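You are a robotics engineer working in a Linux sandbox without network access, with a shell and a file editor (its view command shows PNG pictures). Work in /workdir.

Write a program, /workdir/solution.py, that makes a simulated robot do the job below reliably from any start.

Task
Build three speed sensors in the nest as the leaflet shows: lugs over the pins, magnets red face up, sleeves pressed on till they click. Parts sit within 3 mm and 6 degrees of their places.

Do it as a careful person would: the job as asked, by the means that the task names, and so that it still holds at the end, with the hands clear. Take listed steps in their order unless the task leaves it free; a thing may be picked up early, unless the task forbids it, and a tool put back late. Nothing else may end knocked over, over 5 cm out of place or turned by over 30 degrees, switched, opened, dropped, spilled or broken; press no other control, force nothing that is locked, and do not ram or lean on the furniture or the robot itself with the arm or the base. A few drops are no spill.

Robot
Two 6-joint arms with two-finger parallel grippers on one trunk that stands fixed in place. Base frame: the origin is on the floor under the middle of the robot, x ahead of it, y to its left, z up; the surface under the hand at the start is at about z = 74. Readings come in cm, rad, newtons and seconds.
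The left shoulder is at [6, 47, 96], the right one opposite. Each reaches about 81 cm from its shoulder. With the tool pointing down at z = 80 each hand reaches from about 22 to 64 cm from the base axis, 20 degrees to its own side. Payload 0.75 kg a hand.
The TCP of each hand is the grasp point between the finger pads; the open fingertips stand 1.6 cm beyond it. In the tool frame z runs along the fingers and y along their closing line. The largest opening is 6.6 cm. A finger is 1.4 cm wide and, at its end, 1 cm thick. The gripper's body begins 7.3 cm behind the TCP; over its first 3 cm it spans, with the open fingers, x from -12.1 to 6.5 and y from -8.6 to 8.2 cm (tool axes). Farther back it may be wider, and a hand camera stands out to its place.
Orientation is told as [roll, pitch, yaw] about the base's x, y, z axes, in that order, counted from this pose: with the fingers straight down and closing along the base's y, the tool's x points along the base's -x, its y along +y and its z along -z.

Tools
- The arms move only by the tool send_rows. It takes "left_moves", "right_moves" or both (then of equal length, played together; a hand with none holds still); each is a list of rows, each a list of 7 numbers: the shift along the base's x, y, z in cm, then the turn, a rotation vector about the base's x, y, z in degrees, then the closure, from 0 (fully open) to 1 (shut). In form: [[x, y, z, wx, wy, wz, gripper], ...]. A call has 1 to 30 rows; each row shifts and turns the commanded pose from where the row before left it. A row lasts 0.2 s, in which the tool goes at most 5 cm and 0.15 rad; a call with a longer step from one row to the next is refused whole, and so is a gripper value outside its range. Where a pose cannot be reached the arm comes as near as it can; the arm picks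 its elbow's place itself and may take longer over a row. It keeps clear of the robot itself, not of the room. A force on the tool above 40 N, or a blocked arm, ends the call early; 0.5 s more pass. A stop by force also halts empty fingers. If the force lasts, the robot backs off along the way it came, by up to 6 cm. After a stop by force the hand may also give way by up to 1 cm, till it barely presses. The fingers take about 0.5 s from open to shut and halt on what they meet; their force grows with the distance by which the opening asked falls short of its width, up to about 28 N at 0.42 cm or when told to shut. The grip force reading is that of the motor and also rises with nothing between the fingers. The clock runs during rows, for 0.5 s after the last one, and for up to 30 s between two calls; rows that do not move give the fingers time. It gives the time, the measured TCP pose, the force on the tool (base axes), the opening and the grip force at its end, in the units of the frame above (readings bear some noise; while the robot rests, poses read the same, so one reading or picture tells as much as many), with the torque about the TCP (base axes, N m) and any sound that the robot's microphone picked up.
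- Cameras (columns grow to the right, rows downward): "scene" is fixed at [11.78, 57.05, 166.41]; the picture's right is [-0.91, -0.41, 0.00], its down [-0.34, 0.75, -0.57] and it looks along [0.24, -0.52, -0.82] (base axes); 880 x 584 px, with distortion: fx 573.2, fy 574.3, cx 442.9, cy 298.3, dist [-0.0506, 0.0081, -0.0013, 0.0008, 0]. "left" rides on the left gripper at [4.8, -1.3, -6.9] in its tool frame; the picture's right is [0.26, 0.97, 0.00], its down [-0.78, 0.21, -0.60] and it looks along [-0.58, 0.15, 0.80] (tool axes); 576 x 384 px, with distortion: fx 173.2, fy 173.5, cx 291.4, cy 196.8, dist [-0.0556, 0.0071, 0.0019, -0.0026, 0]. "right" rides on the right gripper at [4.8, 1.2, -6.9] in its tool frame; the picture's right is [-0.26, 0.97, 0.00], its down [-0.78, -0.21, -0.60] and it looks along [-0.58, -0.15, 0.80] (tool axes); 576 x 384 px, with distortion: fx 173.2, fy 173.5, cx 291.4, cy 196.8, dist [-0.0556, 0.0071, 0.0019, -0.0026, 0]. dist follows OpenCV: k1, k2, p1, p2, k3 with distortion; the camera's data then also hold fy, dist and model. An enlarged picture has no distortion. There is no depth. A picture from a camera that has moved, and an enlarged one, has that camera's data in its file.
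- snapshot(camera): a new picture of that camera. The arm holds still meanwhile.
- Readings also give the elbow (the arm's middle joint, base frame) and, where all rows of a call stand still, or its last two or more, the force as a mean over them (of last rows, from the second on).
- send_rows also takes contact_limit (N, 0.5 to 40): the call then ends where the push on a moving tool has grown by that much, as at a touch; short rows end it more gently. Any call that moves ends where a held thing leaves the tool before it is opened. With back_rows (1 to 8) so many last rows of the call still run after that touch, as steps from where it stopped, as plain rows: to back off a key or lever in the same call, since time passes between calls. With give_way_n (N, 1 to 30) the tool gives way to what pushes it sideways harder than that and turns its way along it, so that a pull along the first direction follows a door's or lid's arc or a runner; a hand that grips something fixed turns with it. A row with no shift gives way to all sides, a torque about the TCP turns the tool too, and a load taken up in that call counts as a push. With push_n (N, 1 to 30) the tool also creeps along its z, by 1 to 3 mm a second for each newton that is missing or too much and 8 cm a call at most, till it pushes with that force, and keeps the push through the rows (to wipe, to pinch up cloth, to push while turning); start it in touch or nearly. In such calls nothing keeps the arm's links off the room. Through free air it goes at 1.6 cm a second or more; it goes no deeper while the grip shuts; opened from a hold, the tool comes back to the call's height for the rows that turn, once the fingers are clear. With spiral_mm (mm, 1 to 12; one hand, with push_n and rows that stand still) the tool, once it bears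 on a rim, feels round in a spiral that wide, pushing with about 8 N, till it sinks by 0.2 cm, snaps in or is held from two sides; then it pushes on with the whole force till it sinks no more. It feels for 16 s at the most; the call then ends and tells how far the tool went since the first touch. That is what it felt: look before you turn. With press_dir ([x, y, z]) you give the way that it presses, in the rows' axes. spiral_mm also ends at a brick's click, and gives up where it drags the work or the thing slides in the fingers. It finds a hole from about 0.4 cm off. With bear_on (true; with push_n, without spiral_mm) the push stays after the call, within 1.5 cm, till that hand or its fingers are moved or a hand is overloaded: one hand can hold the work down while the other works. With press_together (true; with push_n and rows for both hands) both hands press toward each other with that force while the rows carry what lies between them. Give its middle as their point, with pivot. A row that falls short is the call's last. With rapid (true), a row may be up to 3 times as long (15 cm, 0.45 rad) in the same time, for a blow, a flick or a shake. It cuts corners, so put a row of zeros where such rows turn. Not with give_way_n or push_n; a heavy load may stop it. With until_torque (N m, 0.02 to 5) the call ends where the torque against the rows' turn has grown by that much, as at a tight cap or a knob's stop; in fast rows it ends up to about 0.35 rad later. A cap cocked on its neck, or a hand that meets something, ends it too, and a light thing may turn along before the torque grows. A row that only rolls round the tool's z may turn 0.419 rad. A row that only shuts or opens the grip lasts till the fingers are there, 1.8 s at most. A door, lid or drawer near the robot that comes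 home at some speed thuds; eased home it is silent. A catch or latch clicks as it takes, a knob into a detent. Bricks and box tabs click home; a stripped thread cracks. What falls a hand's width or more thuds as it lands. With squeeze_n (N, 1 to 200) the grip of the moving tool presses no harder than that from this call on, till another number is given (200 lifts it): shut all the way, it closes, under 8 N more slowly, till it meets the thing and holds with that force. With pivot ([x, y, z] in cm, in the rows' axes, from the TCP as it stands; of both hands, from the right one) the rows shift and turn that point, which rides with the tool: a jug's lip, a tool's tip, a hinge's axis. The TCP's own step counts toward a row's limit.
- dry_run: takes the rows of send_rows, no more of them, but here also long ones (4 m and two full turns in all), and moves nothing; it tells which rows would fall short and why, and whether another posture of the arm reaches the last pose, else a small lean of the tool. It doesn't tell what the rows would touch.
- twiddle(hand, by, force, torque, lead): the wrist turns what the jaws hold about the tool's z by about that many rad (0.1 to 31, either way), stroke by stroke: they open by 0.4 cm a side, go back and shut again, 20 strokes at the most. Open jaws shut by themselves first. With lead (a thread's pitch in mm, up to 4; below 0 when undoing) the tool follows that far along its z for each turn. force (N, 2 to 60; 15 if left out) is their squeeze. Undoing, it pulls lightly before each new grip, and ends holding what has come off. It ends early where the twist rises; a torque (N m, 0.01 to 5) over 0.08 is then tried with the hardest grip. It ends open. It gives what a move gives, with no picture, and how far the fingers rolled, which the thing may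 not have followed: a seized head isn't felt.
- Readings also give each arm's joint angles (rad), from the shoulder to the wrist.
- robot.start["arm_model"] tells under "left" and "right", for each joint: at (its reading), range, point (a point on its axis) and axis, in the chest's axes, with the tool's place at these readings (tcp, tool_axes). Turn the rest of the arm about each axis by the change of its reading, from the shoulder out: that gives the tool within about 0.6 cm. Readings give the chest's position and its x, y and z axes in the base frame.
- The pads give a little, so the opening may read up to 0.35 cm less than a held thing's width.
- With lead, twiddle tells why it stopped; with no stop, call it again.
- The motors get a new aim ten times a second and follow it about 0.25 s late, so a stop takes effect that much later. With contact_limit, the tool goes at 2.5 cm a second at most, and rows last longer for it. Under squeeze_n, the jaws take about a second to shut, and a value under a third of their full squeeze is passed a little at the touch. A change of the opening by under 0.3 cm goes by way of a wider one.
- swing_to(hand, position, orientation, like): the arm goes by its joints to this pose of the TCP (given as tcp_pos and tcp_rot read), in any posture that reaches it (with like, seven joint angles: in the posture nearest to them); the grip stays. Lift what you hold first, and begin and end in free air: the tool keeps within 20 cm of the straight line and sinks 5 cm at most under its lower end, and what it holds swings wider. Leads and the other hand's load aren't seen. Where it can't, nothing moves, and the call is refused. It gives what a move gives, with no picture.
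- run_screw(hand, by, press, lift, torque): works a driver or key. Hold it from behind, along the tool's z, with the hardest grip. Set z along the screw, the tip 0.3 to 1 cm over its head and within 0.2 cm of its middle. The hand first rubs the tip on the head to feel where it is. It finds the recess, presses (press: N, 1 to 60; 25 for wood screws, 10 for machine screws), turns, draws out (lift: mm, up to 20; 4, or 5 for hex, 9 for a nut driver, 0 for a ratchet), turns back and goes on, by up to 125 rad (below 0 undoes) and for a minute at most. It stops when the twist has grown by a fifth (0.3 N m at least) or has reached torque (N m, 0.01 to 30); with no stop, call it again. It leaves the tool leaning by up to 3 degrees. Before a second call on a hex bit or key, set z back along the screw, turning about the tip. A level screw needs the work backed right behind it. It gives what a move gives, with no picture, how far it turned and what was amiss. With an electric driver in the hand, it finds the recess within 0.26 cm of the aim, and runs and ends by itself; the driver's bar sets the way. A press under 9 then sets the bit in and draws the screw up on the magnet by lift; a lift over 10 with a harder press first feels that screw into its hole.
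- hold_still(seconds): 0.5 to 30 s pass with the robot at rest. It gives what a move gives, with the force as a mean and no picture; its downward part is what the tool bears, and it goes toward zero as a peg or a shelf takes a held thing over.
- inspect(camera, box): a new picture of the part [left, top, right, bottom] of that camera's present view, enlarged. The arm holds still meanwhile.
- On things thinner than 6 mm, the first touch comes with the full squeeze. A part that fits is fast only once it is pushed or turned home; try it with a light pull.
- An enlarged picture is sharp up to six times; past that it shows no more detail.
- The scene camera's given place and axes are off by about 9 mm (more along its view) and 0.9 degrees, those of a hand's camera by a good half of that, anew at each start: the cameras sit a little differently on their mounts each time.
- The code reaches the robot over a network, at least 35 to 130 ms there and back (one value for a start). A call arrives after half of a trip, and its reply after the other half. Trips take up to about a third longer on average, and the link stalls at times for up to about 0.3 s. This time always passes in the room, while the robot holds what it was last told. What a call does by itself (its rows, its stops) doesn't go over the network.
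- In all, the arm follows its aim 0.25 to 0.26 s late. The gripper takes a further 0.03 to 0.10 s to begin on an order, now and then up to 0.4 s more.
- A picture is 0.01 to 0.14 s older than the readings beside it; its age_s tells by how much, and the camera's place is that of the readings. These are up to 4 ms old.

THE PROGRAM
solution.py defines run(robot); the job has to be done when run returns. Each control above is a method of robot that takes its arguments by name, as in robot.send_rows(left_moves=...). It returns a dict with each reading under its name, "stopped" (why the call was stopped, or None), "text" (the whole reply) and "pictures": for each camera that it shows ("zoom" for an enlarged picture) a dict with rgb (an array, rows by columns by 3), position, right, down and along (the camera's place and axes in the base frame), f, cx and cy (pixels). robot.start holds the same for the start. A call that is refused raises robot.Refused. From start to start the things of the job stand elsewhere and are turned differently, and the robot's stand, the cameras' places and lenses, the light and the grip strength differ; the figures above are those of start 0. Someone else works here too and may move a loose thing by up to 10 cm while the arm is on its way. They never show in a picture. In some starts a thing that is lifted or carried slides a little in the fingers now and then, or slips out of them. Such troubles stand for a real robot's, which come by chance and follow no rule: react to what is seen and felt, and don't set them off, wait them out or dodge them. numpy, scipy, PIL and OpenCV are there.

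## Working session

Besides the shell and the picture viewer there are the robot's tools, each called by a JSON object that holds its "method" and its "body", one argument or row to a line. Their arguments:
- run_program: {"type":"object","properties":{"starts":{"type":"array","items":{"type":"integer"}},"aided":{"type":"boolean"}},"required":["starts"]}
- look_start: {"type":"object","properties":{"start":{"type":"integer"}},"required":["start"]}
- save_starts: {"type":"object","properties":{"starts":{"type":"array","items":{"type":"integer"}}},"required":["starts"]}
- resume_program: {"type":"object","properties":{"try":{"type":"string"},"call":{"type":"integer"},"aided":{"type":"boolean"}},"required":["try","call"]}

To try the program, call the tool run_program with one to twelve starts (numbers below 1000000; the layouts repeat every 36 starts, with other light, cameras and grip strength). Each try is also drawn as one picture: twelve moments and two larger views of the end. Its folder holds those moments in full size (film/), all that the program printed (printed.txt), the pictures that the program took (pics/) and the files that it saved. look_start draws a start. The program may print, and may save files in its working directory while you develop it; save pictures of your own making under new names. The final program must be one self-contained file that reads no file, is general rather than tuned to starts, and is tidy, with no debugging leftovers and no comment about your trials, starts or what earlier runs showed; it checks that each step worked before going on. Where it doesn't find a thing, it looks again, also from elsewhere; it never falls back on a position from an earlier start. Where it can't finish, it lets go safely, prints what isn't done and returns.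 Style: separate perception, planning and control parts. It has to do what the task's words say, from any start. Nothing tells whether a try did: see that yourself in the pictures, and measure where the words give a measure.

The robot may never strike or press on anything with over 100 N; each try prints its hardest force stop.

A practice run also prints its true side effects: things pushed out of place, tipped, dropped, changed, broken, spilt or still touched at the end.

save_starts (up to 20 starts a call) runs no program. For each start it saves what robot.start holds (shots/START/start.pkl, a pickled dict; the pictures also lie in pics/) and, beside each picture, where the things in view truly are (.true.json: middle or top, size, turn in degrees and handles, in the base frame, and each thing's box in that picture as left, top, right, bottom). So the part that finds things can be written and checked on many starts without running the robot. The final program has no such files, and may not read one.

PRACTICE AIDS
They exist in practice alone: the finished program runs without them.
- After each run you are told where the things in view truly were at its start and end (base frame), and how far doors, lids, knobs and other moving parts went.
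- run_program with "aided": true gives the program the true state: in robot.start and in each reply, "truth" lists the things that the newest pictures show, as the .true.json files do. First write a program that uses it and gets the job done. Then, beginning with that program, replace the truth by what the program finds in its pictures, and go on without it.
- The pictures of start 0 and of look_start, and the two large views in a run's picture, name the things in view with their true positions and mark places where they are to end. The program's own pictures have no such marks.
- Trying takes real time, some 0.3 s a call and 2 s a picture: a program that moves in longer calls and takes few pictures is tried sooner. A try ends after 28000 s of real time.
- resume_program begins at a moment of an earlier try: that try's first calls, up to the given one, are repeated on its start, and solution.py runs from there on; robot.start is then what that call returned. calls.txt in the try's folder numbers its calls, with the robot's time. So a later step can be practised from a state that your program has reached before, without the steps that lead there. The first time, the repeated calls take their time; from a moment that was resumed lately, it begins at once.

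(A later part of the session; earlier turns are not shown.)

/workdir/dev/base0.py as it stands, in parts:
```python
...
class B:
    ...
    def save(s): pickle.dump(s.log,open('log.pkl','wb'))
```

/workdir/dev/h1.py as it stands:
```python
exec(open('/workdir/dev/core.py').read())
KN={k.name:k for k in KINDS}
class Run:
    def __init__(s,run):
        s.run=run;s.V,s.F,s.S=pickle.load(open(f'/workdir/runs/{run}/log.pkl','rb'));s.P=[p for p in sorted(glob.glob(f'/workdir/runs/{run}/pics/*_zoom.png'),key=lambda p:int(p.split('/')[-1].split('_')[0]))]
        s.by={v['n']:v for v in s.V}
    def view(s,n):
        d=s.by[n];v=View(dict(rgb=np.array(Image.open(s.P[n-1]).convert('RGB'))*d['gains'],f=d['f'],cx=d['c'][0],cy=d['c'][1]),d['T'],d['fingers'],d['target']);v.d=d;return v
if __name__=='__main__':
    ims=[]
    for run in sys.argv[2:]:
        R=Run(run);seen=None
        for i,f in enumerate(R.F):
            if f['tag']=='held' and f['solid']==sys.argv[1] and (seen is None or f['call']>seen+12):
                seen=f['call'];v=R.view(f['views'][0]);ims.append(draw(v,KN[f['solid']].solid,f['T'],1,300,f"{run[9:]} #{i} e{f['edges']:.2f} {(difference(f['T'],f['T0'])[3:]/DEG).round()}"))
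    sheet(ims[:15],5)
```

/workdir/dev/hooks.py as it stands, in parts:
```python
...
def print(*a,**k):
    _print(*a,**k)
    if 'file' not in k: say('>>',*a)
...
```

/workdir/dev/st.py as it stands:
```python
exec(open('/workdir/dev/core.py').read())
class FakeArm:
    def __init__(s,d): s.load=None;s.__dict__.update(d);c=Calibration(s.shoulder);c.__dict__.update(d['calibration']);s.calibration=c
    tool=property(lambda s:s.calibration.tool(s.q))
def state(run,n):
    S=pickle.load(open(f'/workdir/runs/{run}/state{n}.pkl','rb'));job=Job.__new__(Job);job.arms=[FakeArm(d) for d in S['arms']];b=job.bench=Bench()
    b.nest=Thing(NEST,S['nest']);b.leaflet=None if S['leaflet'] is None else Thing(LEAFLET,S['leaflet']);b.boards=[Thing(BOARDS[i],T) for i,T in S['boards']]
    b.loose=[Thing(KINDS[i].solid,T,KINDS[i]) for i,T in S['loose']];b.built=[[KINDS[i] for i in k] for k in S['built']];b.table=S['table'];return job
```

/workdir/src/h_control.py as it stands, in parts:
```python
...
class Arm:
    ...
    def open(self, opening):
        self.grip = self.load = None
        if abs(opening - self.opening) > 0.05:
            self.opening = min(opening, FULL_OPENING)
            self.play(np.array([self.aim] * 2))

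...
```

```bash
cd /workdir && export OMP_NUM_THREADS=1 && python3 dev/pv.py 030_start83 246 255 363 365 484 488 && python3 -c "
from PIL import Image
i=Image.open('/tmp/m.png');i.resize((i.width*3//4,i.height*3//4)).save('/tmp/m.png')"
```

```text
(no output)
```

View /tmp/m.png

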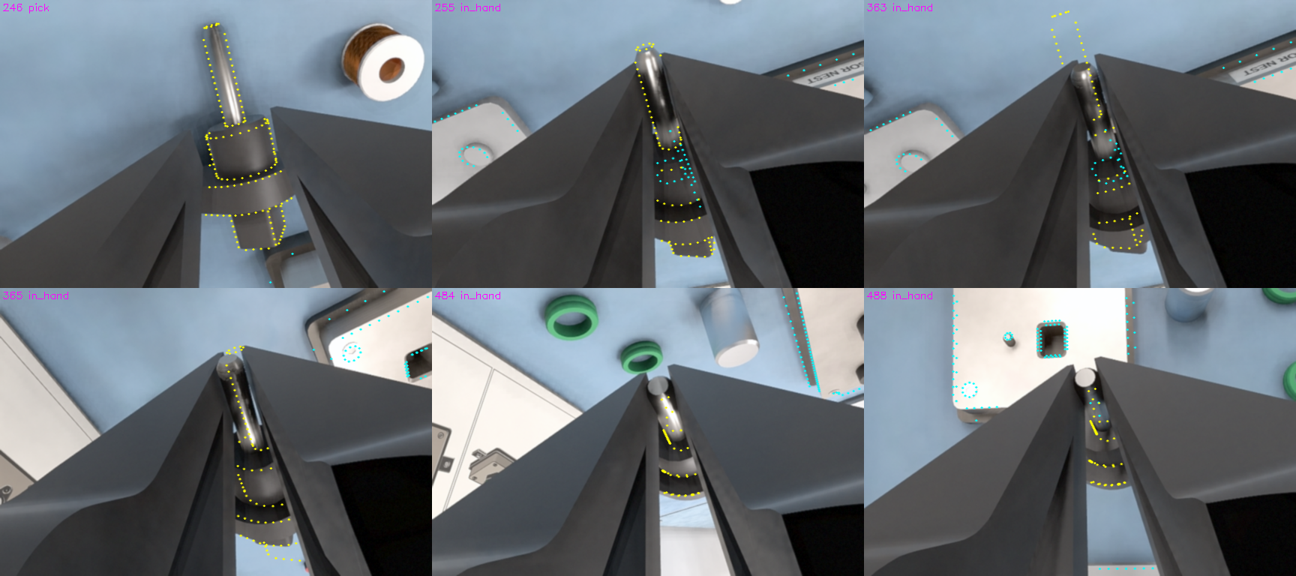

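```bash
cd /workdir && export OMP_NUM_THREADS=1 && ./lg 030_start83 240 265 "STATE" 190; python3 - <<'E'
src=open('/workdir/dev/h1.py').read().split("if __name__")[0];exec(src)
R=Run('030_start83')
for c,kw,r in R.S:
    if 250<=c<=265: print(c,np.array(r['right_tcp_pos']),r['right_tcp_rot'],r['right_wrist_force'],r['right_width'])
E
```

```text
242 #26 confirm head e0.85 c0.54 n239 moved [-0.06 0.06 0.06] [0.31 0.28 0.34]
242 #27 recheck coil e0.74 c0.70 n216 moved [-0.11 0.05 0.01] [-0.01 0.02 -0.]
242 grasp right cost 23.6 d 0.6 lean 2 az -5 q [1.03 0.61 1.75 -0. 0.71 1.11]
246 #28 confirm head e0.84 c0.63 n385 moved [-0.04 0. 0.02] [-0.09 -0. -0.04]
252 lined: left -0.00 rt [-0. -0.1] turn [-0.3 0.1 -0.1] Fz 4.9 [1.1 0.9] [-0.3 0.4] [-0.2 0.1] [-0.1 0.4] [0.1 -0.3]
253 closed 0.46 31.9
255 #29 held head e0.79 c0.94 n71 moved [0.42 -0.15 0.28] [-2.9 10.82 -0.39]
255 stop None
255 stop None
257 #30 held head e0.51 c0.64 n67 moved [-0.04 -0.11 -0.02] [1.48 0.1 1.09]
263 lined: left 0.36 rt [0.5 -0.1] turn [0.3 -0.1 -0.] Fz 18.4 [-0.4 1.] [0.4 -1.] [-0.5 0.6] [-0.7 -0.1] [0.6 -0.]
263 lowered: left 1.11 rt [0.5 -0.1] turn [0.3 -0.1 -0.] Fz 18.4
250 [28.37 -9.42 76.55] [0.023, -0.007, -0.17] [2.0, 3.5, 5.0] 1.8
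251 [28.43 -9.44 76.23] [0.03, -0.009, -0.169] [1.9, 2.7, 4.7] 1.8
252 [28.41 -9.45 76.02] [0.03, -0.011, -0.169] [0.3, 1.9, 4.9] 1.8
253 [28.4  -9.51 75.82] [0.031, -0.01, -0.17] [2.1, 5.6, 6.4] 0.46
254 [28.39 -9.46 84.53] [0.028, -0.009, -0.168] [0.5, -1.7, -8.2] 0.46
256 [28.01 -9.48 84.45] [0.112, -0.187, -0.176] [6.8, 12.0, -5.0] 0.46
258 [28.06 -9.3  77.35] [0.066, -0.197, -0.179] [0.3, 1.7, 4.7] 0.46
259 [28.27 -9.32 77.01] [0.072, -0.197, -0.189] [1.5, 2.4, 4.4] 0.46
260 [28.09 -9.34 76.66] [0.071, -0.199, -0.183] [1.3, 3.4, 3.9] 0.46
261 [28.15 -9.4  76.38] [0.077, -0.199, -0.187] [1.1, 2.5, 5.0] 0.46
262 [28.2  -9.29 75.94] [0.084, -0.201, -0.187] [1.4, 3.0, 5.3] 0.46
263 [28.21 -9.31 75.89] [0.091, -0.204, -0.189] [-2.1, 2.2, 18.4] 0.48
264 [28.21 -9.31 75.89] [0.091, -0.204, -0.189] [-2.3, -1.0, 12.5] 0.48
265 [28.21 -9.09 75.96] [0.103, -0.208, -0.187] [1.4, 6.1, 11.0] 1.66
```

```bash
cd /workdir && ls && wc -l src/*.py && ls runs | tail -20
```

```text
dev
lg
mk.py
mont.py
pics
runs
shots
solution.py
src
start0
   106 src/a_geom.py
    94 src/b_kin.py
   114 src/c_solid.py
   182 src/d_models.py
   241 src/e_vision.py
   286 src/f_perception.py
   323 src/g_planning.py
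   235 src/h_control.py
   582 src/i_job.py
  2163 total
026_start9
027_start10
027_start11
027_start38
027_start39
027_start51
027_start8
028_start37
028_start47
028_start49
028_start50
028_start54
028_start55
029_start0
030_start40
030_start45
030_start48
030_start75
030_start83
030_start91
```

```bash
cd /workdir && cat src/i_job.py
```

```text
# ======================================================================================
# THE JOB
# ======================================================================================

class GiveUp(Exception):
    """The job cannot go on."""


class Bench:
    """What is known of the things on the table."""

    def __init__(self):
        self.nest, self.leaflet, self.boards, self.loose = None, None, [], []
        self.built, self.table = [[] for _ in POCKETS], None
        self.failed_grasps, self.used_spots = [], []

    def station(self, index):
        return self.nest.T @ pose(None, POCKETS[index] * EY)

    def stack(self, index, kinds):
        return [Thing(kind.solid, self.station(index) @ pose(None, kind.seat * UP), kind) for kind in kinds]

    def plates(self):
        return [thing for thing in (self.nest, *self.boards) if thing]

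    def solids(self, *without):
        """All but the plates, leaving out some loose parts or the stacks of some stations."""
        stacks = [self.stack(index, kinds) for index, kinds in enumerate(self.built) if index not in without]
        things = itertools.chain([self.leaflet], self.loose, *stacks)
        return [thing for thing in things if thing not in (None, *without)]

    def terrain(self, *without):
        return Terrain(self.plates() + self.solids(*without))

    def outlook(self, *without):
        """The terrain as it would be with the sensors built."""
        sensors = [thing for index in range(len(POCKETS)) for thing in self.stack(index, (HEAD, SLEEVE))]
        return Terrain(self.plates() + self.solids(*without) + sensors)

    def waiting(self, kind):
        """The stations that lack a kind of part."""
        return [index for index, kinds in enumerate(self.built) if kind not in kinds]

    def next_kind(self):
        return next((kind for kind in KINDS if self.waiting(kind)), None)

    def parts(self, kind):
        return [thing for thing in self.loose if thing.kind is kind]

    def lacking(self):
        return [kind for kind in KINDS if len(self.parts(kind)) < len(self.waiting(kind))]

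    def add(self, part):
        self.loose = [thing for thing in self.loose if norm(thing.middle - part.middle) > 1.2] + [part]

    def spots(self, terrain):
        """Free places on the table between the arms, each with a cost for lack of room and for earlier use."""
        x, y = grid(np.arange(22, 58, 1.0), np.arange(-36, 36.5, 1.0))
        places = np.c_[x, y, np.full(len(x), TABLE)]
        free = cv2.distanceTransform((terrain.layers[0] < TABLE + 0.1).astype(np.uint8), cv2.DIST_L2, 5)
        inland = cv2.distanceTransform(self.table, cv2.DIST_L2, 5)[Mosaic.cells(places)] * Mosaic.CELL
        room = np.minimum(free[terrain.cells(places)] * terrain.CELL, inland)
        merit, spots = np.minimum(room, 5) - 0.03 * np.abs(y) - 0.02 * x - 99 * (room < 2.6), []
        while len(spots) < 12 and merit.max() > -9:
            best = merit.argmax()
            uses = sum(norm((used - places[best])[:2]) < 3 for used in self.used_spots)
            spots.append((places[best], 0.5 * max(4.5 - room[best], 0) + 0.7 * uses))
            merit[np.linalg.norm(places - places[best], axis=1) < 6] = -99
        return spots

    def recheck(self, view, without):
        """Brings the neighbours of what a view is aimed at into line with that view."""
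        for thing in self.plates() + self.loose:
            if thing is not without and thing.solid.distance(apply(inv(thing.T), view.target)) < 5:
                fit = track([view], thing, 0.25 if thing is self.nest else 0.6, (0.4, 0.4, 0.02, 0.002, 0.002, 0.02))
                if fit.merit > 0.4 and fit.count > 25:
                    thing.T = fit.T


class Scout:
    """Moves the hands about in free air, and finds things with their cameras."""

    def __init__(self, robot):
        self.arms = [Arm(robot, side) for side in SHOULDERS]
        self.bench, self.active = Bench(), None

    def park(self, arm):
        home = pose(tool_axes(0.0), [31, arm.shoulder[1], 102])
        arm.travel(route(arm, self.bench.terrain(), home))
        self.active = None

    def bring(self, arm, tool, terrain=None):
        """Takes a hand to a pose above the parts, the other hand being out of the way."""
        if self.active not in (None, arm):
            self.park(self.active)
        self.active = arm
        arm.travel(route(arm, terrain or self.bench.terrain(), tool))

    def look(self, point, distance, slant, half, others=(), terrain=None):
        """A view of a point, by whichever hand is better placed; None if neither can see it."""
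        terrain, options = terrain or self.bench.terrain(), []
        for arm in self.arms:
            tool, cost = best_viewpoint(arm, terrain, point, distance, slant, others)
            options.append((cost + 0.03 * norm(point - arm.shoulder) + 0.5 * (arm is not self.active), arm, tool))
        _, arm, tool = min(options, key=lambda option: option[0])
        if tool is None:
            return None
        self.bring(arm, tool, terrain)
        arm.open(FULL_OPENING)
        return arm.view(point, half)

    def check_cameras(self):
        for arm in self.arms:
            self.park(arm)
        for arm in self.arms:
            for attempt in range(6):
                if attempt:
                    arm.glide(shifted(arm.tool, [2, -0.04 * arm.shoulder[1], -2]))
                arm.open(FULL_OPENING - 0.8 * (attempt % 3))
                picture = arm.enlarge(FINGERTIP - 0.5 * UP, 4.1)
                mount = fit_mount(picture, arm.width, arm.mount)
                if mount is not None:
                    arm.mount, arm.gains = mount, white_balance(picture["rgb"])
                    break
            else:
                raise GiveUp(f"the {arm.side} camera does not make out its own fingers")
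            arm.open(FULL_OPENING)

    def find_nest(self):
        views = []
        for x, y in [(44, 0), (44, -10), (44, 10), (52, 0), (36, 0), (44, -20), (44, 20)] * 2:
            point = np.array([x, y, NEST_TOP])
            views.append(self.look(point, 32, 0.3, 15, views[-3:]))
            T = views[-1] and fit_nest(views[-1], pose(None, point), 11)
            if T is not None:
                self.bench.nest = Thing(NEST, levelled(T, NEST_TOP))
                return
        raise GiveUp("the nest is nowhere to be seen")

    def calibrate(self):
        """Learns both arms' errors from many views of the nest."""
        sightings, nest = {side: [] for side in SHOULDERS}, self.bench.nest
        for arm in sorted(self.arms, key=lambda arm: arm is not self.active):
            seen, tried = sightings[arm.side], [arm.q]
            while len(seen) < 12 and len(tried) <= 30:
                terrain, point = self.bench.terrain(), apply(nest.T, [-0.8, 0, 0])
                self.bring(arm, novel_viewpoint(arm, terrain, point, tried), terrain)
                view = arm.view(point, 11)
                tried.append(arm.q)
                T = fit_nest(view, nest.T, 6 if len(seen) < 6 else 2.5)
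                if T is not None:
                    seen.append((arm.q, arm.mount @ inv(view.T) @ T))
                    if len(seen) in (1, 3, 6, 12) or len(tried) > 20:
                        nest.T, calibrations = fit_calibrations(sightings)
                        for each in self.arms:
                            each.calibration = calibrations.get(each.side, each.calibration)
            if len(seen) < 6:
                raise GiveUp(f"the {arm.side} camera does not make out the nest")

    def overview(self, points, slant):
        terrain = self.bench.terrain()
        views = (self.look(np.array([x, y, TABLE]), 30, slant, 13, terrain=terrain) for x, y in points)
        return [view for view in views if view]

    def survey(self, shift=0.0, slant=0.0):
        """Looks over the whole table for the fixtures and the parts."""
        bench, side = self.bench, self.active.shoulder[1] / 47 if self.active else 1
        rows = [(x, side * y + shift) for k, y in enumerate((46, 28, 10, -8, -26, -44))
                for x in (31, 47, 63)[::(-1) ** k]]
        views, spent = self.overview(rows, slant), []
        for y in (0, 18, -18, 9, -9, None):
            T = fit_leaflet([view for view in views if view.target[0] > 55 and abs(view.target[1]) < 36])
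            if T is not None:
                bench.leaflet = Thing(LEAFLET, T)
            if bench.leaflet or y is None:
                break
            views += self.overview([(66, y)], 0.7)
        for _ in range(8):
            mosaic = Mosaic(views)
            bench.table = mosaic.table()
            share, place = mosaic.peak(mosaic.mean(mosaic.unseen() * (self.region() > 0), 2), spent, 8)
            if share < 0.5:
                break
            spent.append(place)
            views += self.overview([place[:2]], slant)
        found = mosaic.boards([thing for thing in (bench.nest, bench.leaflet) if thing])
        bench.boards = found + [old for old in bench.boards if all(old.solid is not new.solid for new in found)]
        self.examine(mosaic, 40)

    def region(self):
        """For each cell of the table, how easily a hand reaches it, from 0 to 1."""
        places = Mosaic.places()
        reach = np.min([np.linalg.norm((places - shoulder)[..., :2], axis=-1) for shoulder in SHOULDERS.values()], 0)
        region = self.bench.table * (reach < 72) * ramp(reach, 78, 60)
        if self.bench.leaflet:
            local = apply(inv(self.bench.leaflet.T), places)
            region *= (local[..., 0] < 0) | (np.abs(local[..., 1]) > 22)
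        return region.astype(np.float32)

    def examine(self, mosaic, tries):
        """Takes a close look at what a mosaic hints at, clear and near hints first, till no part is lacking."""
        bench, region, spent = self.bench, self.region(), []
        while bench.lacking() and len(spent) < tries:
            hints = mosaic.hints(bench.plates(), bench.solids(), region > 0) * region
            away = np.linalg.norm(Mosaic.places() - (self.active or self.arms[0]).tool[:3, 3], axis=-1)
            summits = (hints > 0.2) & (hints == cv2.dilate(hints, disc(4)))
            worth, place = mosaic.peak(summits * np.minimum(hints, 0.9) / (1 + away / 300), spent, 2.2)
            if worth == 0:
                break
            spent.append(place)
            self.identify(place)

    def identify(self, place):
        bench, views, terrain = self.bench, [], self.bench.terrain()
        floors = Terrain(bench.plates()).floors(place)
        point, kinds = np.r_[place[:2], floors[0] + 1], [kind for kind in KINDS if bench.waiting(kind)]
        for count in (2, 3):
            while len(views) < count:
                views.append(self.look(point, 19, 0.45, 4.6, views, terrain))
                if views[-1] is None:
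                    return
            fit, kind = identify(views, point, floors, kinds)
            if fit.merit > 0.55 or fit.merit < 0.25:
                break
            point = apply(fit.T, kind.solid.middle)
        if fit.merit > (0.4 if kind and kind.solid.marks else 0.52):
            part = Thing(kind.solid, righted(kind, fit.T), kind)
            if -1.8 < terrain.gap(part) < 0.8:
                bench.add(part)

    def search(self, kind, last_seen):
        """Looks for lacking parts, first where one was last seen and then everywhere."""
        if last_seen is not None:
            x, y = last_seen[:2]
            self.examine(Mosaic(self.overview([(x - 4, y - 6), (x + 4, y + 6)], 0.2)), 6)
        for shift, slant in ((-6, 0.35), (3, 0.6)):
            if kind in self.bench.lacking():
                self.survey(shift, slant)

    def gauge(self, index):
        """The pose of the top part of a station, and how far that is above its seat; None if it is not there."""
        bench, views = self.bench, []
        station, stack = bench.station(index), bench.built[index]
        for slant in (0.65, 0.5, 0.8):
            views.append(self.look(apply(station, [-0.5, 0, 2.4]), 17, slant, 4.2, views))
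            if views[-1] is None:
                break
            head = fit_station(views[-1], station, stack)
            fit = fit_top(views[-1], head.T, stack) if stack[1:] else head
            if head.merit > 0.3 and fit.merit > 0.42:
                return fit.T, fit.T[2, 3] - (head.T if stack[1:] else station)[2, 3] - stack[-1].seat
        return None


class Job:
    """Builds the sensors, one kind of part after the other."""
    SEATED = 0.2        # how far above its seat a part may seem to be

    def __init__(self, robot):
        self.scout = Scout(robot)
        self.arms, self.bench = self.scout.arms, self.scout.bench
        self.unchecked, self.snapped, self.last_seen, self.carried = set(), set(), None, None

    def prepare(self):
        for step in (self.scout.check_cameras, self.scout.find_nest, self.scout.calibrate, self.scout.survey):
            if not any(self.attempt(step) for _ in range(3)):
                raise GiveUp("the arms cannot move freely")

    def build(self):
        steps = 0
        while self.unchecked or self.bench.next_kind():
            steps += 1
            if steps > 90:
                raise GiveUp("there have been too many setbacks")
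            self.attempt(self.advance)

    def check(self):
        """Looks at all sensors once more, and mends what is amiss."""
        self.unchecked.update(range(len(POCKETS)))
        self.build()

    def finish(self):
        if self.scout.active and not any(self.attempt(self.scout.park, self.scout.active) for _ in range(3)):
            print("The hand could not be taken clear of the work.")
        for index, stack in enumerate(self.bench.built):
            lacking = [kind.name for kind in KINDS if kind not in stack]
            if lacking:
                print(f"Sensor {index + 1} lacks its {', '.join(lacking)}.")
            else:
                print(f"Sensor {index + 1} is {'not checked' if index in self.unchecked else 'built'}.")

    def attempt(self, step, *arguments):
        """Takes a step, beginning with empty hands in free air; tells whether it went without a setback."""
        try:
            self.clear_hand()
            step(*arguments)
        except Setback as setback:
            print("Setback:", setback)
            return False
        return True

    def clear_hand(self):
        arm = self.scout.active
        if arm and arm.grip is not None:
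            part, index, held = self.carried
            arm.rise()
            stop = self.detour(part, index).postponed().best_stop(arm, held, arm.grip + GRIP_ROOM)
            self.put_down(arm, part.kind, held, stop[0] if stop else part.T)
        elif arm:
            if not arm.opening:
                arm.open(arm.width + GRIP_ROOM)
            arm.rise()

    def advance(self):
        """Checks a station that has been worked on, or else takes the next part one step on."""
        if self.unchecked:
            index = min(self.unchecked)
            self.review(index)
            return self.unchecked.remove(index)
        kind = self.bench.next_kind()
        if kind in self.bench.lacking():
            self.scout.search(kind, self.last_seen)
        if not self.bench.parts(kind):
            raise GiveUp(f"a {kind.name} is nowhere to be seen")
        early = self.hemmed_in() if kind is HEAD else None
        self.move(*(self.clearance(early) if early else self.choose(kind)))

    def review(self, index):
        """Presses home a station's top part if it stands proud, and strikes off what is not in its place."""
        stack, presses = self.bench.built[index], 0
        while stack:
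            T, lift = self.scout.gauge(index) or (None, np.inf)
            if lift < self.SEATED and (stack[-1] is not SLEEVE or index in self.snapped or presses):
                return
            if presses < 2 and lift < stack[-1].mouth - stack[-1].seat - 0.4:
                presses += 1
                self.press(index, lift, T[:3, 2])
                continue
            kind, self.last_seen = stack.pop(), self.bench.station(index)[:3, 3]
            print(f"Sensor {index + 1}: the {kind.name} is not in its place.")
            if T is not None:
                return self.bench.add(Thing(kind.solid, T, kind))

    def choose(self, kind):
        """The next part, its station and its journey."""
        bench = self.bench
        parts, stations = bench.parts(kind), bench.waiting(kind)
        journeys = {index: self.journey(kind, index, bench.terrain(index)) for index in stations}
        costs = {}
        for part in parts:
            terrain = bench.terrain(part)
            for index in stations:
                costs[part, index] = min(journeys[index].best_grasp(terrain, terrain.settled(part)).cost, 12)
        count = min(len(parts), len(stations))
        pairings = [list(zip(some, places)) for some in itertools.combinations(parts, count)
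                    for places in itertools.permutations(stations, count)]
        part, index = min(min(pairings, key=lambda pairs: sum(map(costs.get, pairs))), key=costs.get)
        if costs[part, index] < 5:
            return part, index, journeys[index]
        journey = self.detour(part, index)
        obstacle = self.obstacle(part, journey)
        return self.clearance(obstacle) if obstacle else (part, index, journey)

    def journey(self, kind, index, terrain, stopovers=()):
        stops = [*seats(kind, self.bench.station(index), terrain), *stopovers]
        return Journey(self.arms, kind, stops, self.bench.failed_grasps)

    def detour(self, part, index):
        """A part's journey with the choice of rests on the table."""
        bench, outlook = self.bench, self.bench.outlook(part)
        journey = self.journey(part.kind, index, bench.terrain(part, index), rests(part, bench.spots(outlook), outlook))
        return journey if part.kind is bench.next_kind() else journey.postponed()

    def clearance(self, part):
        """The part, a station and a journey for getting that part out of its present place."""
        index = min(self.bench.waiting(part.kind), key=lambda k: norm(self.bench.station(k)[:3, 3] - part.middle))
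        return part, index, self.detour(part, index)

    def hemmed_in(self):
        """A part that is much easier to grip now than it will be when its turn comes, if there is one."""
        bench = self.bench
        for part in bench.loose:
            if part.kind is not HEAD and norm(part.middle - bench.nest.T[:3, 3]) < 24:
                gone = [other for other in bench.loose if KINDS.index(other.kind) < KINDS.index(part.kind)]
                later = grip_cost(self.arms, bench.outlook(part, *gone), part)
                if later > 6 and grip_cost(self.arms, bench.terrain(part), part) < later - 2:
                    return part
        return None

    def obstacle(self, part, journey):
        """A loose part that can be gripped and keeps the fingers from the given one, if there is one."""
        bench = self.bench

        def cost(*without):
            terrain = bench.terrain(part, *without)
            return journey.best_grasp(terrain, terrain.settled(part)).cost

        if np.isinf(cost()):
            for other in sorted(bench.loose, key=lambda other: norm(other.middle - part.middle))[1:5]:
                if bench.waiting(other.kind) and np.isfinite(cost(other)) \
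                        and np.isfinite(grip_cost(self.arms, bench.terrain(other), other)):
                    return other
        return None

    def move(self, part, index, journey):
        """Takes a part one step on: into its seat, or to a rest from which that can be reached."""
        try:
            arm, held = self.pick(part, index, journey)
            for aside in (0, 0, 1, 2, 3):
                opening = arm.grip + GRIP_ROOM
                stop = journey.best_stop(arm, held, opening) or self.detour(part, index).best_stop(arm, held, opening)
                T, is_seat = stop or (part.T, False)
                if not is_seat:
                    return self.put_down(arm, part.kind, held, T)
                on_station = inv(self.bench.station(index)) @ T
                on_station[:2, 3] = 0.08 * bool(aside) * direction(aside * 120 * DEG)[:2]
                if self.insert(arm, part.kind, held, on_station, index):
                    return
                held = self.carried[2]
            self.unchecked.add(index)
            raise Setback(f"the {part.kind.name} does not go in")
        except Lost:
            self.last_seen = self.scout.active.tool[:3, 3]
            near = norm((self.last_seen - self.bench.station(index)[:3, 3])[:2]) < 3.5
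            if near and part.kind is self.bench.next_kind() and index in self.bench.waiting(part.kind):
                self.enter(part.kind, index)
            raise

    def enter(self, kind, index):
        """Notes that a part may now be in its seat."""
        self.bench.built[index].append(kind)
        self.unchecked.add(index)

    def confirm(self, part, views):
        fit = track(views, part, 1.0, (0.5, 0.5, 0.15, 0.03, 0.03, 0.2))
        if fit.merit < 0.33 or refine(views[-1:], part.solid, fit.T, (6, 3, 2), (0.1, 0.01)).merit < 0.2:
            self.bench.loose.remove(part)
            raise Setback(f"a {part.kind.name} is not where it was seen")
        part.T = righted(part.kind, fit.T)

    def pick(self, part, index, journey):
        """Grips and lifts a part; gives the arm and the part's pose in the tool's frame."""
        bench, self.last_seen = self.bench, part.middle
        terrain = bench.terrain(part)
        grasp = journey.best_grasp(terrain, terrain.settled(part))
        if not np.isfinite(grasp.cost):
            bench.loose.remove(part)
            raise Setback(f"no grip on a {part.kind.name} leads to its place")
        arm = grasp.arm
        self.scout.bring(arm, peek(arm, terrain, part.T @ grasp.tool, part))
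        views = [arm.view(part.middle, 4.5)]
        self.confirm(part, views)
        bench.recheck(views[0], part)
        terrain = bench.terrain(part)
        grasp = journey.best_grasp(terrain, terrain.settled(part), grasp)
        if not np.isfinite(grasp.cost):
            raise Setback("there is no room for the fingers")
        arm.open(grasp.diameter + GRIP_ROOM)
        bench.failed_grasps.append(part.T @ grasp.tool)     # till it has proved good
        self.scout.bring(arm, hover_over(arm, part.T @ grasp.tool))
        arm.glide(shifted(part.T @ grasp.tool, 3.4 * UP))
        self.confirm(part, views + [arm.view(part.middle, part.solid.radius + 0.8)])
        if arm.line_up(terrain.settled(part) @ grasp.tool, 0.15) > 0.35:
            raise Setback(f"the fingers do not get to the {part.kind.name}")
        arm.close()
        bench.loose.remove(part)
        if not -0.5 < arm.width - grasp.diameter < 0.45:
            arm.open(max(arm.width + 0.6, grasp.diameter + GRIP_ROOM))
            raise Setback(f"the fingers did not close on the {part.kind.name}")
        bench.failed_grasps.pop()
        arm.grip = arm.width
        self.carry(arm, part, index, inv(arm.tool) @ part.T)
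        if part.kind.round and part.middle[2] > NEST_TOP + 1.3:
            arm.pull_free()
        arm.rise()
        return arm, self.in_hand(arm)

    def carry(self, arm, part, index, held):
        self.carried, arm.load = (part, index, held), apply(held, part.solid.creases[::5, :3])

    def in_hand(self, arm):
        """Where the carried part now sits in the tool's frame, as the hand's camera sees it."""
        part, index, held = self.carried
        view = arm.view(apply(arm.tool @ held, part.solid.middle), part.solid.radius + 0.4, of_load=True)
        fit = fit_held(view, part.kind, view.T @ inv(arm.mount), held, arm.width)
        if fit:
            self.carry(arm, part, index, arm.mount @ inv(view.T) @ fit.T)
        return self.carried[2]

    def let_go(self, arm):
        arm.bear(0)
        arm.open(arm.width + GRIP_ROOM)

    def put_down(self, arm, kind, held, T):
        self.scout.bring(arm, hover_over(arm, T @ inv(held)))
        held = self.in_hand(arm)
        tool = T @ inv(held)
        with contextlib.suppress(Blocked):
            arm.line_up(shifted(tool, 0.35 * UP), 0.5)
        arm.lower(shifted(tool, -0.4 * UP), clear=0.6, patience=0.4)
        self.bench.add(Thing(kind.solid, arm.tool @ held, kind))
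        self.bench.used_spots.append(apply(T, kind.solid.middle))
        self.let_go(arm)

    def find_station(self, arm, index, tool):
        """Takes a hand over a station, turned as in `tool`, and finds the pose of the station's
        pocket or, once that is in, of its head."""
        bench = self.bench
        station, stack, terrain = bench.station(index), bench.built[index], bench.terrain()
        self.scout.bring(arm, peek(arm, terrain, tool, Thing(HEAD.solid, station)), terrain)
        view = arm.view(apply(station, [-0.8, 0, 1.2 if stack else 0]), 3.6 if stack else 5.0)
        if stack:
            fit = fit_station(view, station, stack)
        else:
            fit = track([view], bench.nest, 0.8, (0.5, 0.5, 0.15, 0.004, 0.004, 0.02))
        if fit.merit < 0.3:
            self.unchecked.add(index)
            raise Setback(f"sensor {index + 1} does not look as it should")
        return fit.T if stack else fit.T @ pose(None, POCKETS[index] * EY)

    def insert(self, arm, kind, planned, on_station, index):
        """Lowers the carried part into its seat and lets go; tells whether it went in."""
        seat, mouth = self.bench.station(index) @ on_station, kind.mouth - kind.seat
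        station = self.find_station(arm, index, seat @ inv(planned))
        held = self.in_hand(arm)
        if angle(held[:3, 2], planned[:3, 2]) > 4 * DEG:
            return False
        tool = station @ on_station @ inv(held)
        front = apply(held, kind.solid.middle[2] * UP) - kind.solid.half[2] * tool[2, :3]
        if arm.line_up(shifted(tool, (mouth + 0.25) * UP), 0.12, front) > 0.25:
            return False
        arm.snapped = False
        arm.ease_in(tool, mouth, front, lambda: angle(self.in_hand(arm)[:3, 2], held[:3, 2]) < 5 * DEG)
        now = self.in_hand(arm) if arm.offset(tool, front)[2] > self.SEATED else held
        *aside, lift = apply(arm.tool @ now - tool @ held, kind.solid.middle)
        cocked = lift > 0.3 and angle(now[:3, 2], held[:3, 2]) > 8 * DEG
        astray = cocked or norm(aside) > 0.4 or lift > mouth - 0.5
        if astray and not arm.snapped and abs(arm.width - arm.grip) < 0.4:
            if kind.round and lift < mouth - 0.2:
                arm.pull_free()
            arm.rise()
            return False
        self.enter(kind, index)
        if kind is SLEEVE:
            self.snap(arm, index, 8)
        self.let_go(arm)
        return True

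    def snap(self, arm, index, force):
        arm.push_till_snap(force)
        if arm.snapped:
            self.snapped.add(index)

    def press(self, index, lift, axis):
        """Pushes the top part of a station home with the fingertips."""
        bench = self.bench
        kind, station = bench.built[index][-1], bench.station(index)
        height, opening = kind.face
        point = apply(station, (kind.seat + height) * UP)
        arm, tool = best_press(self.arms, bench.terrain(index), point, opening, axis)
        self.scout.bring(arm, hover_over(arm, tool))
        arm.open(opening)
        tool = self.find_station(arm, index, tool) @ inv(station) @ tool
        arm.line_up(shifted(tool, (lift + 0.5) * UP), 0.15)
        arm.snapped = False
        arm.ease_in(tool, lift + 0.2, FINGERTIP)
        if kind is SLEEVE:
            self.snap(arm, index, 24)
        arm.rise()


def run(robot):
    job = Job(robot)
    try:
        job.prepare()
        job.build()
        job.check()
    except GiveUp as reason:
        print("Not finished:", reason)
    job.finish()
```

```bash
cd /workdir && cat src/g_planning.py
```

```text
# ======================================================================================
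# PLANNING: room to move, viewpoints, routes and grasps
# ======================================================================================

SAFE_HEIGHT = TABLE + 7.6       # above every part, also one that has not been seen


class Terrain:
    """The height of everything on the bench, widened by several margins."""
    CELL, CORNER, SHAPE = 0.2, np.array([-10.0, -80.0]), (560, 800)
    MARGINS = (0.0, 0.2, 0.6, 1.0, 1.6, 3.0)
    BARE = ((0, 0.05), (1, 0.15), (2, 0.45))    # for tips, fingers and body: margin's index, room below
    TIGHT = ((1, 0.05), (2, 0.3), (3, 0.8))
    EASY = ((2, 0.05), (3, 0.5), (4, 1.8))
    WIDE = ((4, 1.0), (4, 1.0), (5, 2.0))

    def __init__(self, things):
        x = self.CORNER[0] + self.CELL * np.arange(self.SHAPE[0], dtype=np.float32)[:, None]
        heights = (np.full(self.SHAPE, TABLE) + 10 * (x < 17.5)).astype(np.float32)     # with the robot's stand
        for shoulder in SHOULDERS.values():
            cv2.circle(heights, [int(k) for k in self.cells(shoulder)[::-1]], round(9 / self.CELL), 102, -1)
        for thing in things:
            points = apply(thing.T, thing.solid.surface)
            np.maximum.at(heights, self.cells(points), points[:, 2].astype(np.float32))
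        self.layers = [heights]
        if not any(thing.solid is LEAFLET for thing in things):     # keep off wherever it may stand
            heights = np.maximum(heights, TABLE + np.clip(2 * (x - 54), 0, 27)).astype(np.float32)
        for step in np.diff(self.MARGINS):
            heights = cv2.dilate(heights, disc(round(step / self.CELL)))
            self.layers.append(heights)

    def cells(self, points):
        return tuple(np.clip(((points[..., k] - self.CORNER[k]) / self.CELL + 0.5).astype(np.int32),
                             0, self.SHAPE[k] - 1) for k in (0, 1))

    def height(self, points, margin=0):
        return self.layers[margin][self.cells(points)]

    def room(self, tools, opening, needs, floor=TABLE, load=None):
        """By how much the hand, and a load of points, could sink at each of the tool poses."""
        groups = list(zip(hand_points(round(opening, 1)), needs))
        room = np.full(len(tools), np.inf)
        for points, (margin, below) in groups + ([] if load is None else [(load, needs[0])]):
            places = apply(tools, points)
            room = np.minimum(room, (places[..., 2] - np.maximum(self.height(places, margin), floor)).min(1) - below)
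        return room

    def floors(self, place):
        """The heights on which a part near a place may stand, lowest first."""
        near = self.height(place + np.c_[(*grid(*[np.arange(-2, 2.1, 0.4)] * 2, [0.0]),)])
        levels, counts = np.unique(near.round(1), return_counts=True)
        return [float(level) for level in levels[counts >= min(8, counts.max())]]

    def gap(self, thing):
        """How far a part seems to float above what it stands on."""
        points = apply(thing.T, thing.solid.surface)
        return np.percentile(points[:, 2] - self.height(points), 0.3)

    def settled(self, thing):
        """A part's pose, with the small error in its height taken out."""
        return shifted(thing.T, -np.clip(self.gap(thing), -0.3, 0.3) * UP)


def viewpoints(arm, terrain, point, distances):
    """Tool poses from which an arm's camera has a free view of a point: poses, joints, sight lines, costs."""
    turn, lean, aside, distance = grid(np.arange(-100, 101, 20) * DEG, np.arange(-20, 51, 10) * DEG,
                                       (-0.45, 0, 0.45), distances)
    R = tool_axes(heading(point - arm.shoulder) + turn, lean)
    rays = (R @ unit(np.c_[np.full(len(R), -0.16), aside, np.ones(len(R))])[..., None])[..., 0]
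    tools = pose(R, point - rays * distance[:, None] - R @ arm.mount[:3, 3])
    q = inverse(arm.shoulder, tools)
    way = point - rays[:, None] * np.arange(5.0, 20)[:, None]
    good = (joint_room(q) > 0.03) & (rays[:, 2] < -0.6) & (terrain.height(way) < way[..., 2] - 2).all(1)
    good[good] = terrain.room(tools[good], FULL_OPENING, terrain.WIDE, SAFE_HEIGHT) > 0
    costs = 0.4 * np.abs(aside) + 2 * (distance / distances[0] - 1) + 0.2 * np.abs(q - arm.q).max(1)
    return tools[good], q[good], rays[good], costs[good]


def best_viewpoint(arm, terrain, point, distance, slant, others=()):
    """A viewpoint about `slant` off the vertical that differs from other views, and its cost."""
    tools, _, rays, costs = viewpoints(arm, terrain, point, distance * np.array([1, 1.15, 1.35, 1.6]))
    if not len(tools):
        return None, np.inf
    costs = costs + 1.5 * np.abs(np.arccos(-rays[:, 2]) - slant)
    for view in others:
        costs += 4 * np.maximum(0.7 - np.arccos(np.clip(rays @ unit(point - view.eye), -1, 1)), 0)
    return tools[costs.argmin()], costs.min()


def novel_viewpoint(arm, terrain, point, earlier):
    """The viewpoint whose joint angles differ most from the earlier ones."""
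    tools, q, rays, _ = viewpoints(arm, terrain, point, (23, 27, 32))
    gaps = np.linalg.norm((q[:, None] - np.array(earlier)) * [2, 2, 2, 1, 1.5, 0.6], axis=2).min(1)
    return tools[(gaps - 10 * (rays[:, 2] > -0.76)).argmax()]


def joint_line(corners):
    """Joint angles all along straight lines from corner to corner."""
    legs = [np.linspace(a, b, int(np.abs(b - a).max() / 0.025) + 2)[1:] for a, b in zip(corners, corners[1:])]
    return np.vstack([corners[0], *legs])


def route(arm, terrain, goal):
    """Joint angles along the way to a tool pose, higher and closer to the robot where need be."""
    ends, best = (arm.tool, goal), (-np.inf, None)
    for rise, draw in ((0, 0), (2, 0), (4, 0), (4, 5), (8, 3), (8, 10), (14, 8), (14, 16), (22, 14)):
        vias = []
        for T in ends:
            outward = unit((T[:3, 3] - arm.shoulder) * [1, 1, 0])
            spare = np.clip((T[:3, 3] - arm.shoulder) @ outward - 36, 0, draw)
            vias.append(shifted(T, rise * UP - spare * outward))
        corners = inverse(arm.shoulder, np.array([ends[0], *vias, ends[1]]))
        corners[1:3] = np.clip(corners[1:3], JOINT_LOW, JOINT_HIGH) if rise else corners[[0, 3]]
        path = joint_line(corners)
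        room = terrain.room(forward(arm.shoulder, path), arm.width, terrain.WIDE, SAFE_HEIGHT - 0.8, arm.load)
        shortfall = room.min() - min(room[0], room[-1], 0)
        if shortfall > -0.15:
            return path
        best = max(best, (shortfall, path), key=lambda pair: pair[0])
    return best[1]


def hover_over(arm, tool):
    """A tool pose raised till the hand and its load are clear of all parts."""
    points = np.vstack([*hand_points(round(arm.width, 1)), *([] if arm.load is None else [arm.load])])
    return shifted(tool, max(SAFE_HEIGHT + 1.2 - apply(tool, points)[:, 2].min(), 0) * UP)


def peek(arm, terrain, tool, thing):
    """A pose above a tool pose, shifted as little as lets the camera see a thing past the fingers and their load."""
    shifts = np.column_stack(grid(np.arange(-8, 9), np.arange(-8, 9), (0, 2)))
    hover = hover_over(arm, tool)
    tools = shifted(hover, shifts)
    local = apply(inv(hover @ arm.mount), apply(thing.T, thing.solid.creases[::9, :3]) - shifts[:, None])
    hidden = behind_hulls(local, hand_hulls(arm.width, arm.load, arm.mount, 0.3))
    hidden |= (np.abs(local[..., :2]) > [1.0, 0.8] * local[..., 2:]).any(-1)
    barred = joint_room(inverse(arm.shoulder, tools)) < 0
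    barred |= terrain.room(tools, arm.width, terrain.EASY, load=arm.load) < 0
    return tools[(16 * hidden.mean(1) + 0.4 * np.linalg.norm(shifts, axis=1) + 99 * barred).argmin()]


def work_costs(arm, terrain, tools, opening, fine=False):
    """How awkward each tool pose is; infinite where it is out of reach or obstructed.
    Fine work calls for a well bent elbow and for a hand that leans less."""
    rows = np.flatnonzero((tools[:, 2, 2] < -np.cos((56 if fine else 79) * DEG)) & (np.abs(tools[:, 2, 1]) < 0.6))
    q = inverse(arm.shoulder, tools[rows])
    rows, q = rows[joint_room(q) > 0], q[joint_room(q) > 0]
    costs = np.full(len(tools), np.inf)
    costs[rows] = (10 if fine else 2.5) * ramp(q[:, 2], 0.97, 0.5) + ramp(q[:, 4], 0.5, 0.22) \
        + 2 * np.arccos(np.clip(-tools[rows, 2, 2], -1, 1)) ** 2 + 4 * np.abs(tools[rows, 2, 1]) \
        + 0.1 * np.abs(q[:, 5]) + 0.1 * np.abs(q[:, 3]) + 0.5 * np.maximum(tools[rows, 2, 0], 0)
    costs[rows[joint_room(inverse(arm.shoulder, shifted(tools[rows], 7 * UP))) < -0.05]] = np.inf
    rows = np.flatnonzero(np.isfinite(costs))
    for needs, penalty in ((terrain.BARE, np.inf), (terrain.TIGHT, 5.0), (terrain.EASY, 1.5)):
        cramped = terrain.room(tools[rows], opening, needs) < 0
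        costs[rows[cramped]] += penalty
        rows = rows[~cramped]
    return costs


def best_press(arms, terrain, point, opening, axis):
    """The arm and the tool pose that best bring the fingertips down on the face of a part,
    one of them on its high side if its axis is tilted."""
    turn, lean = grid(np.arange(24) * 15 * DEG, np.arange(0, 41, 5) * DEG)
    R, corner = tool_axes(turn, lean), FINGERTIP + 0.5 * np.minimum(lean / 0.1, 1)[:, None] * EX
    tools = pose(R, point - (R @ corner[..., None])[..., 0])
    awry = np.abs(R[:, :, 1] @ np.cross(axis, UP))
    costs = np.array([work_costs(arm, terrain, tools, opening, True) + 2 * lean + 30 * awry for arm in arms])
    side, best = np.unravel_index(costs.argmin(), costs.shape)
    return arms[side], tools[best]


SPINS = pose(spin(2, np.arange(24) * 15 * DEG))
GRIP_ROOM = 1.2     # the fingers open this much wider than what they are to hold


@functools.cache
def grasps(kind):
    """Tool poses in a part's frame (spins x sorts), and for each sort the diameter held and a cost.

    All spins of a sort are equally good for a round part; for others each spin is a sort of its own.
    """
    pitch, hold = grid(np.arange(-180, 180, 7.5) * DEG, np.arange(len(kind.holds)))
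    height, diameter, cost = np.array(kind.holds)[hold].T
    R = tool_axes(0 * pitch, pitch)
    pad = FINGERTIP + np.c_[0.26 * np.sin(2 * pitch), 0 * pitch, -0.35 * np.sin(pitch) ** 4]
    on_axis = (height - 0.1 * np.cos(pitch) ** 3)[:, None] * UP
    tools = SPINS[:, None] @ pose(R, on_axis - (R @ pad[..., None])[..., 0])
    if kind.round:
        return tools, diameter, cost
    tools, diameter, cost = tools.reshape(-1, 4, 4), np.tile(diameter, len(SPINS)), np.tile(cost, len(SPINS))
    free = [kind.solid.distance(apply(T, np.vstack(hand_points(round(d + 0.3, 1))[:2]))).min() > 0.1
            for T, d in zip(tools, diameter)]
    return tools[None, free], diameter[free], cost[free]


def squared(kind, T, across):
    """The pose of a round part, turned about its own axis so that its y is nearest to `across`."""
    if not kind.round:
        return T
    return T @ pose(spin(2, heading(across @ T[:3, :3]) - np.pi / 2))


def placed_grasps(kind, T):
    """The grasps on a part at pose T, and how far each has been raised to keep the fingertips off its floor."""
    tools, diameters, _ = grasps(kind)
    tools = T @ tools
    tips = tools[..., 2, :] @ [*FINGERTIP, 1] - 0.5 * np.abs(tools[..., 2, 0]) \
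        - (0.2 + (diameters + GRIP_ROOM) / 2) * np.abs(tools[..., 2, 1])
    lifts = np.maximum(np.percentile(apply(T, kind.solid.surface)[:, 2], 0.3) + 0.08 - tips, 0)
    return shifted(tools, lifts[..., None] * UP), lifts


def grasp_costs(arm, terrain, kind, T, fine=False, most_lift=0.32):
    """The cost of each grasp (spins x sorts) on a part at pose T."""
    (tools, lifts), diameters = placed_grasps(kind, T), grasps(kind)[1]
    costs = np.full(lifts.shape, np.inf)
    for diameter in set(diameters):
        some = (diameters == diameter) & (lifts < most_lift)
        costs[some] = work_costs(arm, terrain, tools[some], diameter + GRIP_ROOM, fine) + 10 * lifts[some]
    return costs


def likeness(tools, other):
    """How nearly each tool pose puts the fingers and the hand where another one does, from 0 to 1."""
    apart = np.linalg.norm(tools[..., :3, 3] - other[:3, 3], axis=-1)
    fingers, hand = np.abs(tools[..., :3, 1] @ other[:3, 1]), tools[..., :3, 2] @ other[:3, 2]
    return ramp(apart, 4, 2) * ramp(fingers, 0.7, 1) * (0.6 + 0.4 * ramp(hand, 0.95, 1))


def grip_cost(arms, terrain, part):
    """The cost of the easiest grasp on a loose part."""
    T = squared(part.kind, terrain.settled(part), np.cross(UP, part.T[:3, 2]) + 1e-6 * EY)
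    return min(grasp_costs(arm, terrain, part.kind, T).min() for arm in arms)


@dataclass
class Stop:
    """A pose that a part may be taken to: its seat, or a rest on the way, which has a cost."""
    T: np.ndarray
    terrain: Terrain
    cost: float = 0.0

    @property
    def is_seat(self):
        return not self.cost


def seats(kind, station, terrain):
    seat = station @ pose(None, kind.seat * UP)
    return [Stop(T, terrain) for T in ([seat, flipped(kind, seat)] if kind.reversible else [seat])]


def rests(part, spots, terrain):
    kind, turns = part.kind, SPINS[::2, :3, :3]
    if kind.round:
        lying = spin(1, (104 if part.T[2, 2] < -0.8 else 90) * DEG)     # let go early, it drops onto its side
        ways = [(np.eye(3), 0), (spin(0, np.pi), 0.5), *((R @ lying, 2) for R in turns)]
    else:
        lying = rot(between([0.288, np.copysign(0.913, part.T[2, 1]), -0.287], UP))     # on flange, lug and pole
        ways = [(R, 0) for R in turns] + [(R @ lying, 2) for R in turns if part.T[2, 2] < 0.8]
    return [Stop(kind.solid.resting(R, spot, TABLE), terrain, 4 + cost + risk)
            for spot, cost in spots for R, risk in ways]


@dataclass
class Grasp:
    cost: float
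    arm: object
    tool: np.ndarray        # in the part's frame
    diameter: float


class Journey:
    """The cheapest ways for a part into its seat, from stop to stop.

    handling: the cost of each arm, stop and sort of grasp; onward: the cost from each stop to the seat;
    shunned: tool poses at which a grasp has failed.
    """

    def __init__(self, arms, kind, stops, shunned):
        self.arms, self.kind, self.stops, self.shunned = arms, kind, stops, shunned
        self.handling = np.array([[grasp_costs(arm, stop.terrain, kind, stop.T, stop.is_seat, 0.16).min(0)
                                   for stop in stops] for arm in arms])
        fees = np.array([stop.cost for stop in stops])
        self.onward = np.where(fees > 0, np.inf, 0)
        for _ in range(2):
            self.onward = np.where(fees > 0, fees + (self.handling + self.in_hand()[:, None]).min((0, 2)), 0)

    def in_hand(self):
        """For each arm and sort of grasp, the cost to the seat once the part is lifted."""
        return (self.handling + self.onward[:, None]).min(1) + grasps(self.kind)[2]

    def postponed(self):
        """This journey, with a rest as its next stop."""
        self.onward[self.onward == 0] = np.inf
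        return self

    def best_grasp(self, terrain, T, near=None):
        """The best grasp on a part at T, or the best one that is much like the grasp `near`."""
        square = squared(self.kind, T, np.cross(UP, T[:3, 2]) + 1e-6 * EY)
        tools, diameters, options = inv(T) @ placed_grasps(self.kind, square)[0], grasps(self.kind)[1], []
        for arm, in_hand in zip(self.arms, self.in_hand()):
            if near is None or near.arm is arm:
                costs = grasp_costs(arm, terrain, self.kind, square) + in_hand
                costs += sum(6 * likeness(T @ tools, tool) for tool in self.shunned)
                if near is not None:
                    costs += np.linalg.norm((tools - near.tool)[..., :3, :3], axis=(2, 3))
                best = np.unravel_index(costs.argmin(), costs.shape)
                options.append(Grasp(costs[best], arm, tools[best], diameters[best[1]]))
        return min(options, key=lambda grasp: grasp.cost)

    def best_stop(self, arm, held, opening):
        """Where to take a part that sits at `held` in the tool's frame: its pose there, and whether
        that is its seat; None if there is no such place."""
        tools = (SPINS if self.kind.round else SPINS[:1]) @ inv(squared(self.kind, held, EY))
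        costs = self.onward[:, None] + [work_costs(arm, stop.terrain, shifted(stop.T @ tools, 0.2 * UP),
                                                   opening, stop.is_seat) for stop in self.stops]
        row, turn = np.unravel_index(costs.argmin(), costs.shape)
        stop = self.stops[row]
        return (stop.T @ tools[turn] @ held, stop.is_seat) if np.isfinite(costs[row, turn]) else None
```

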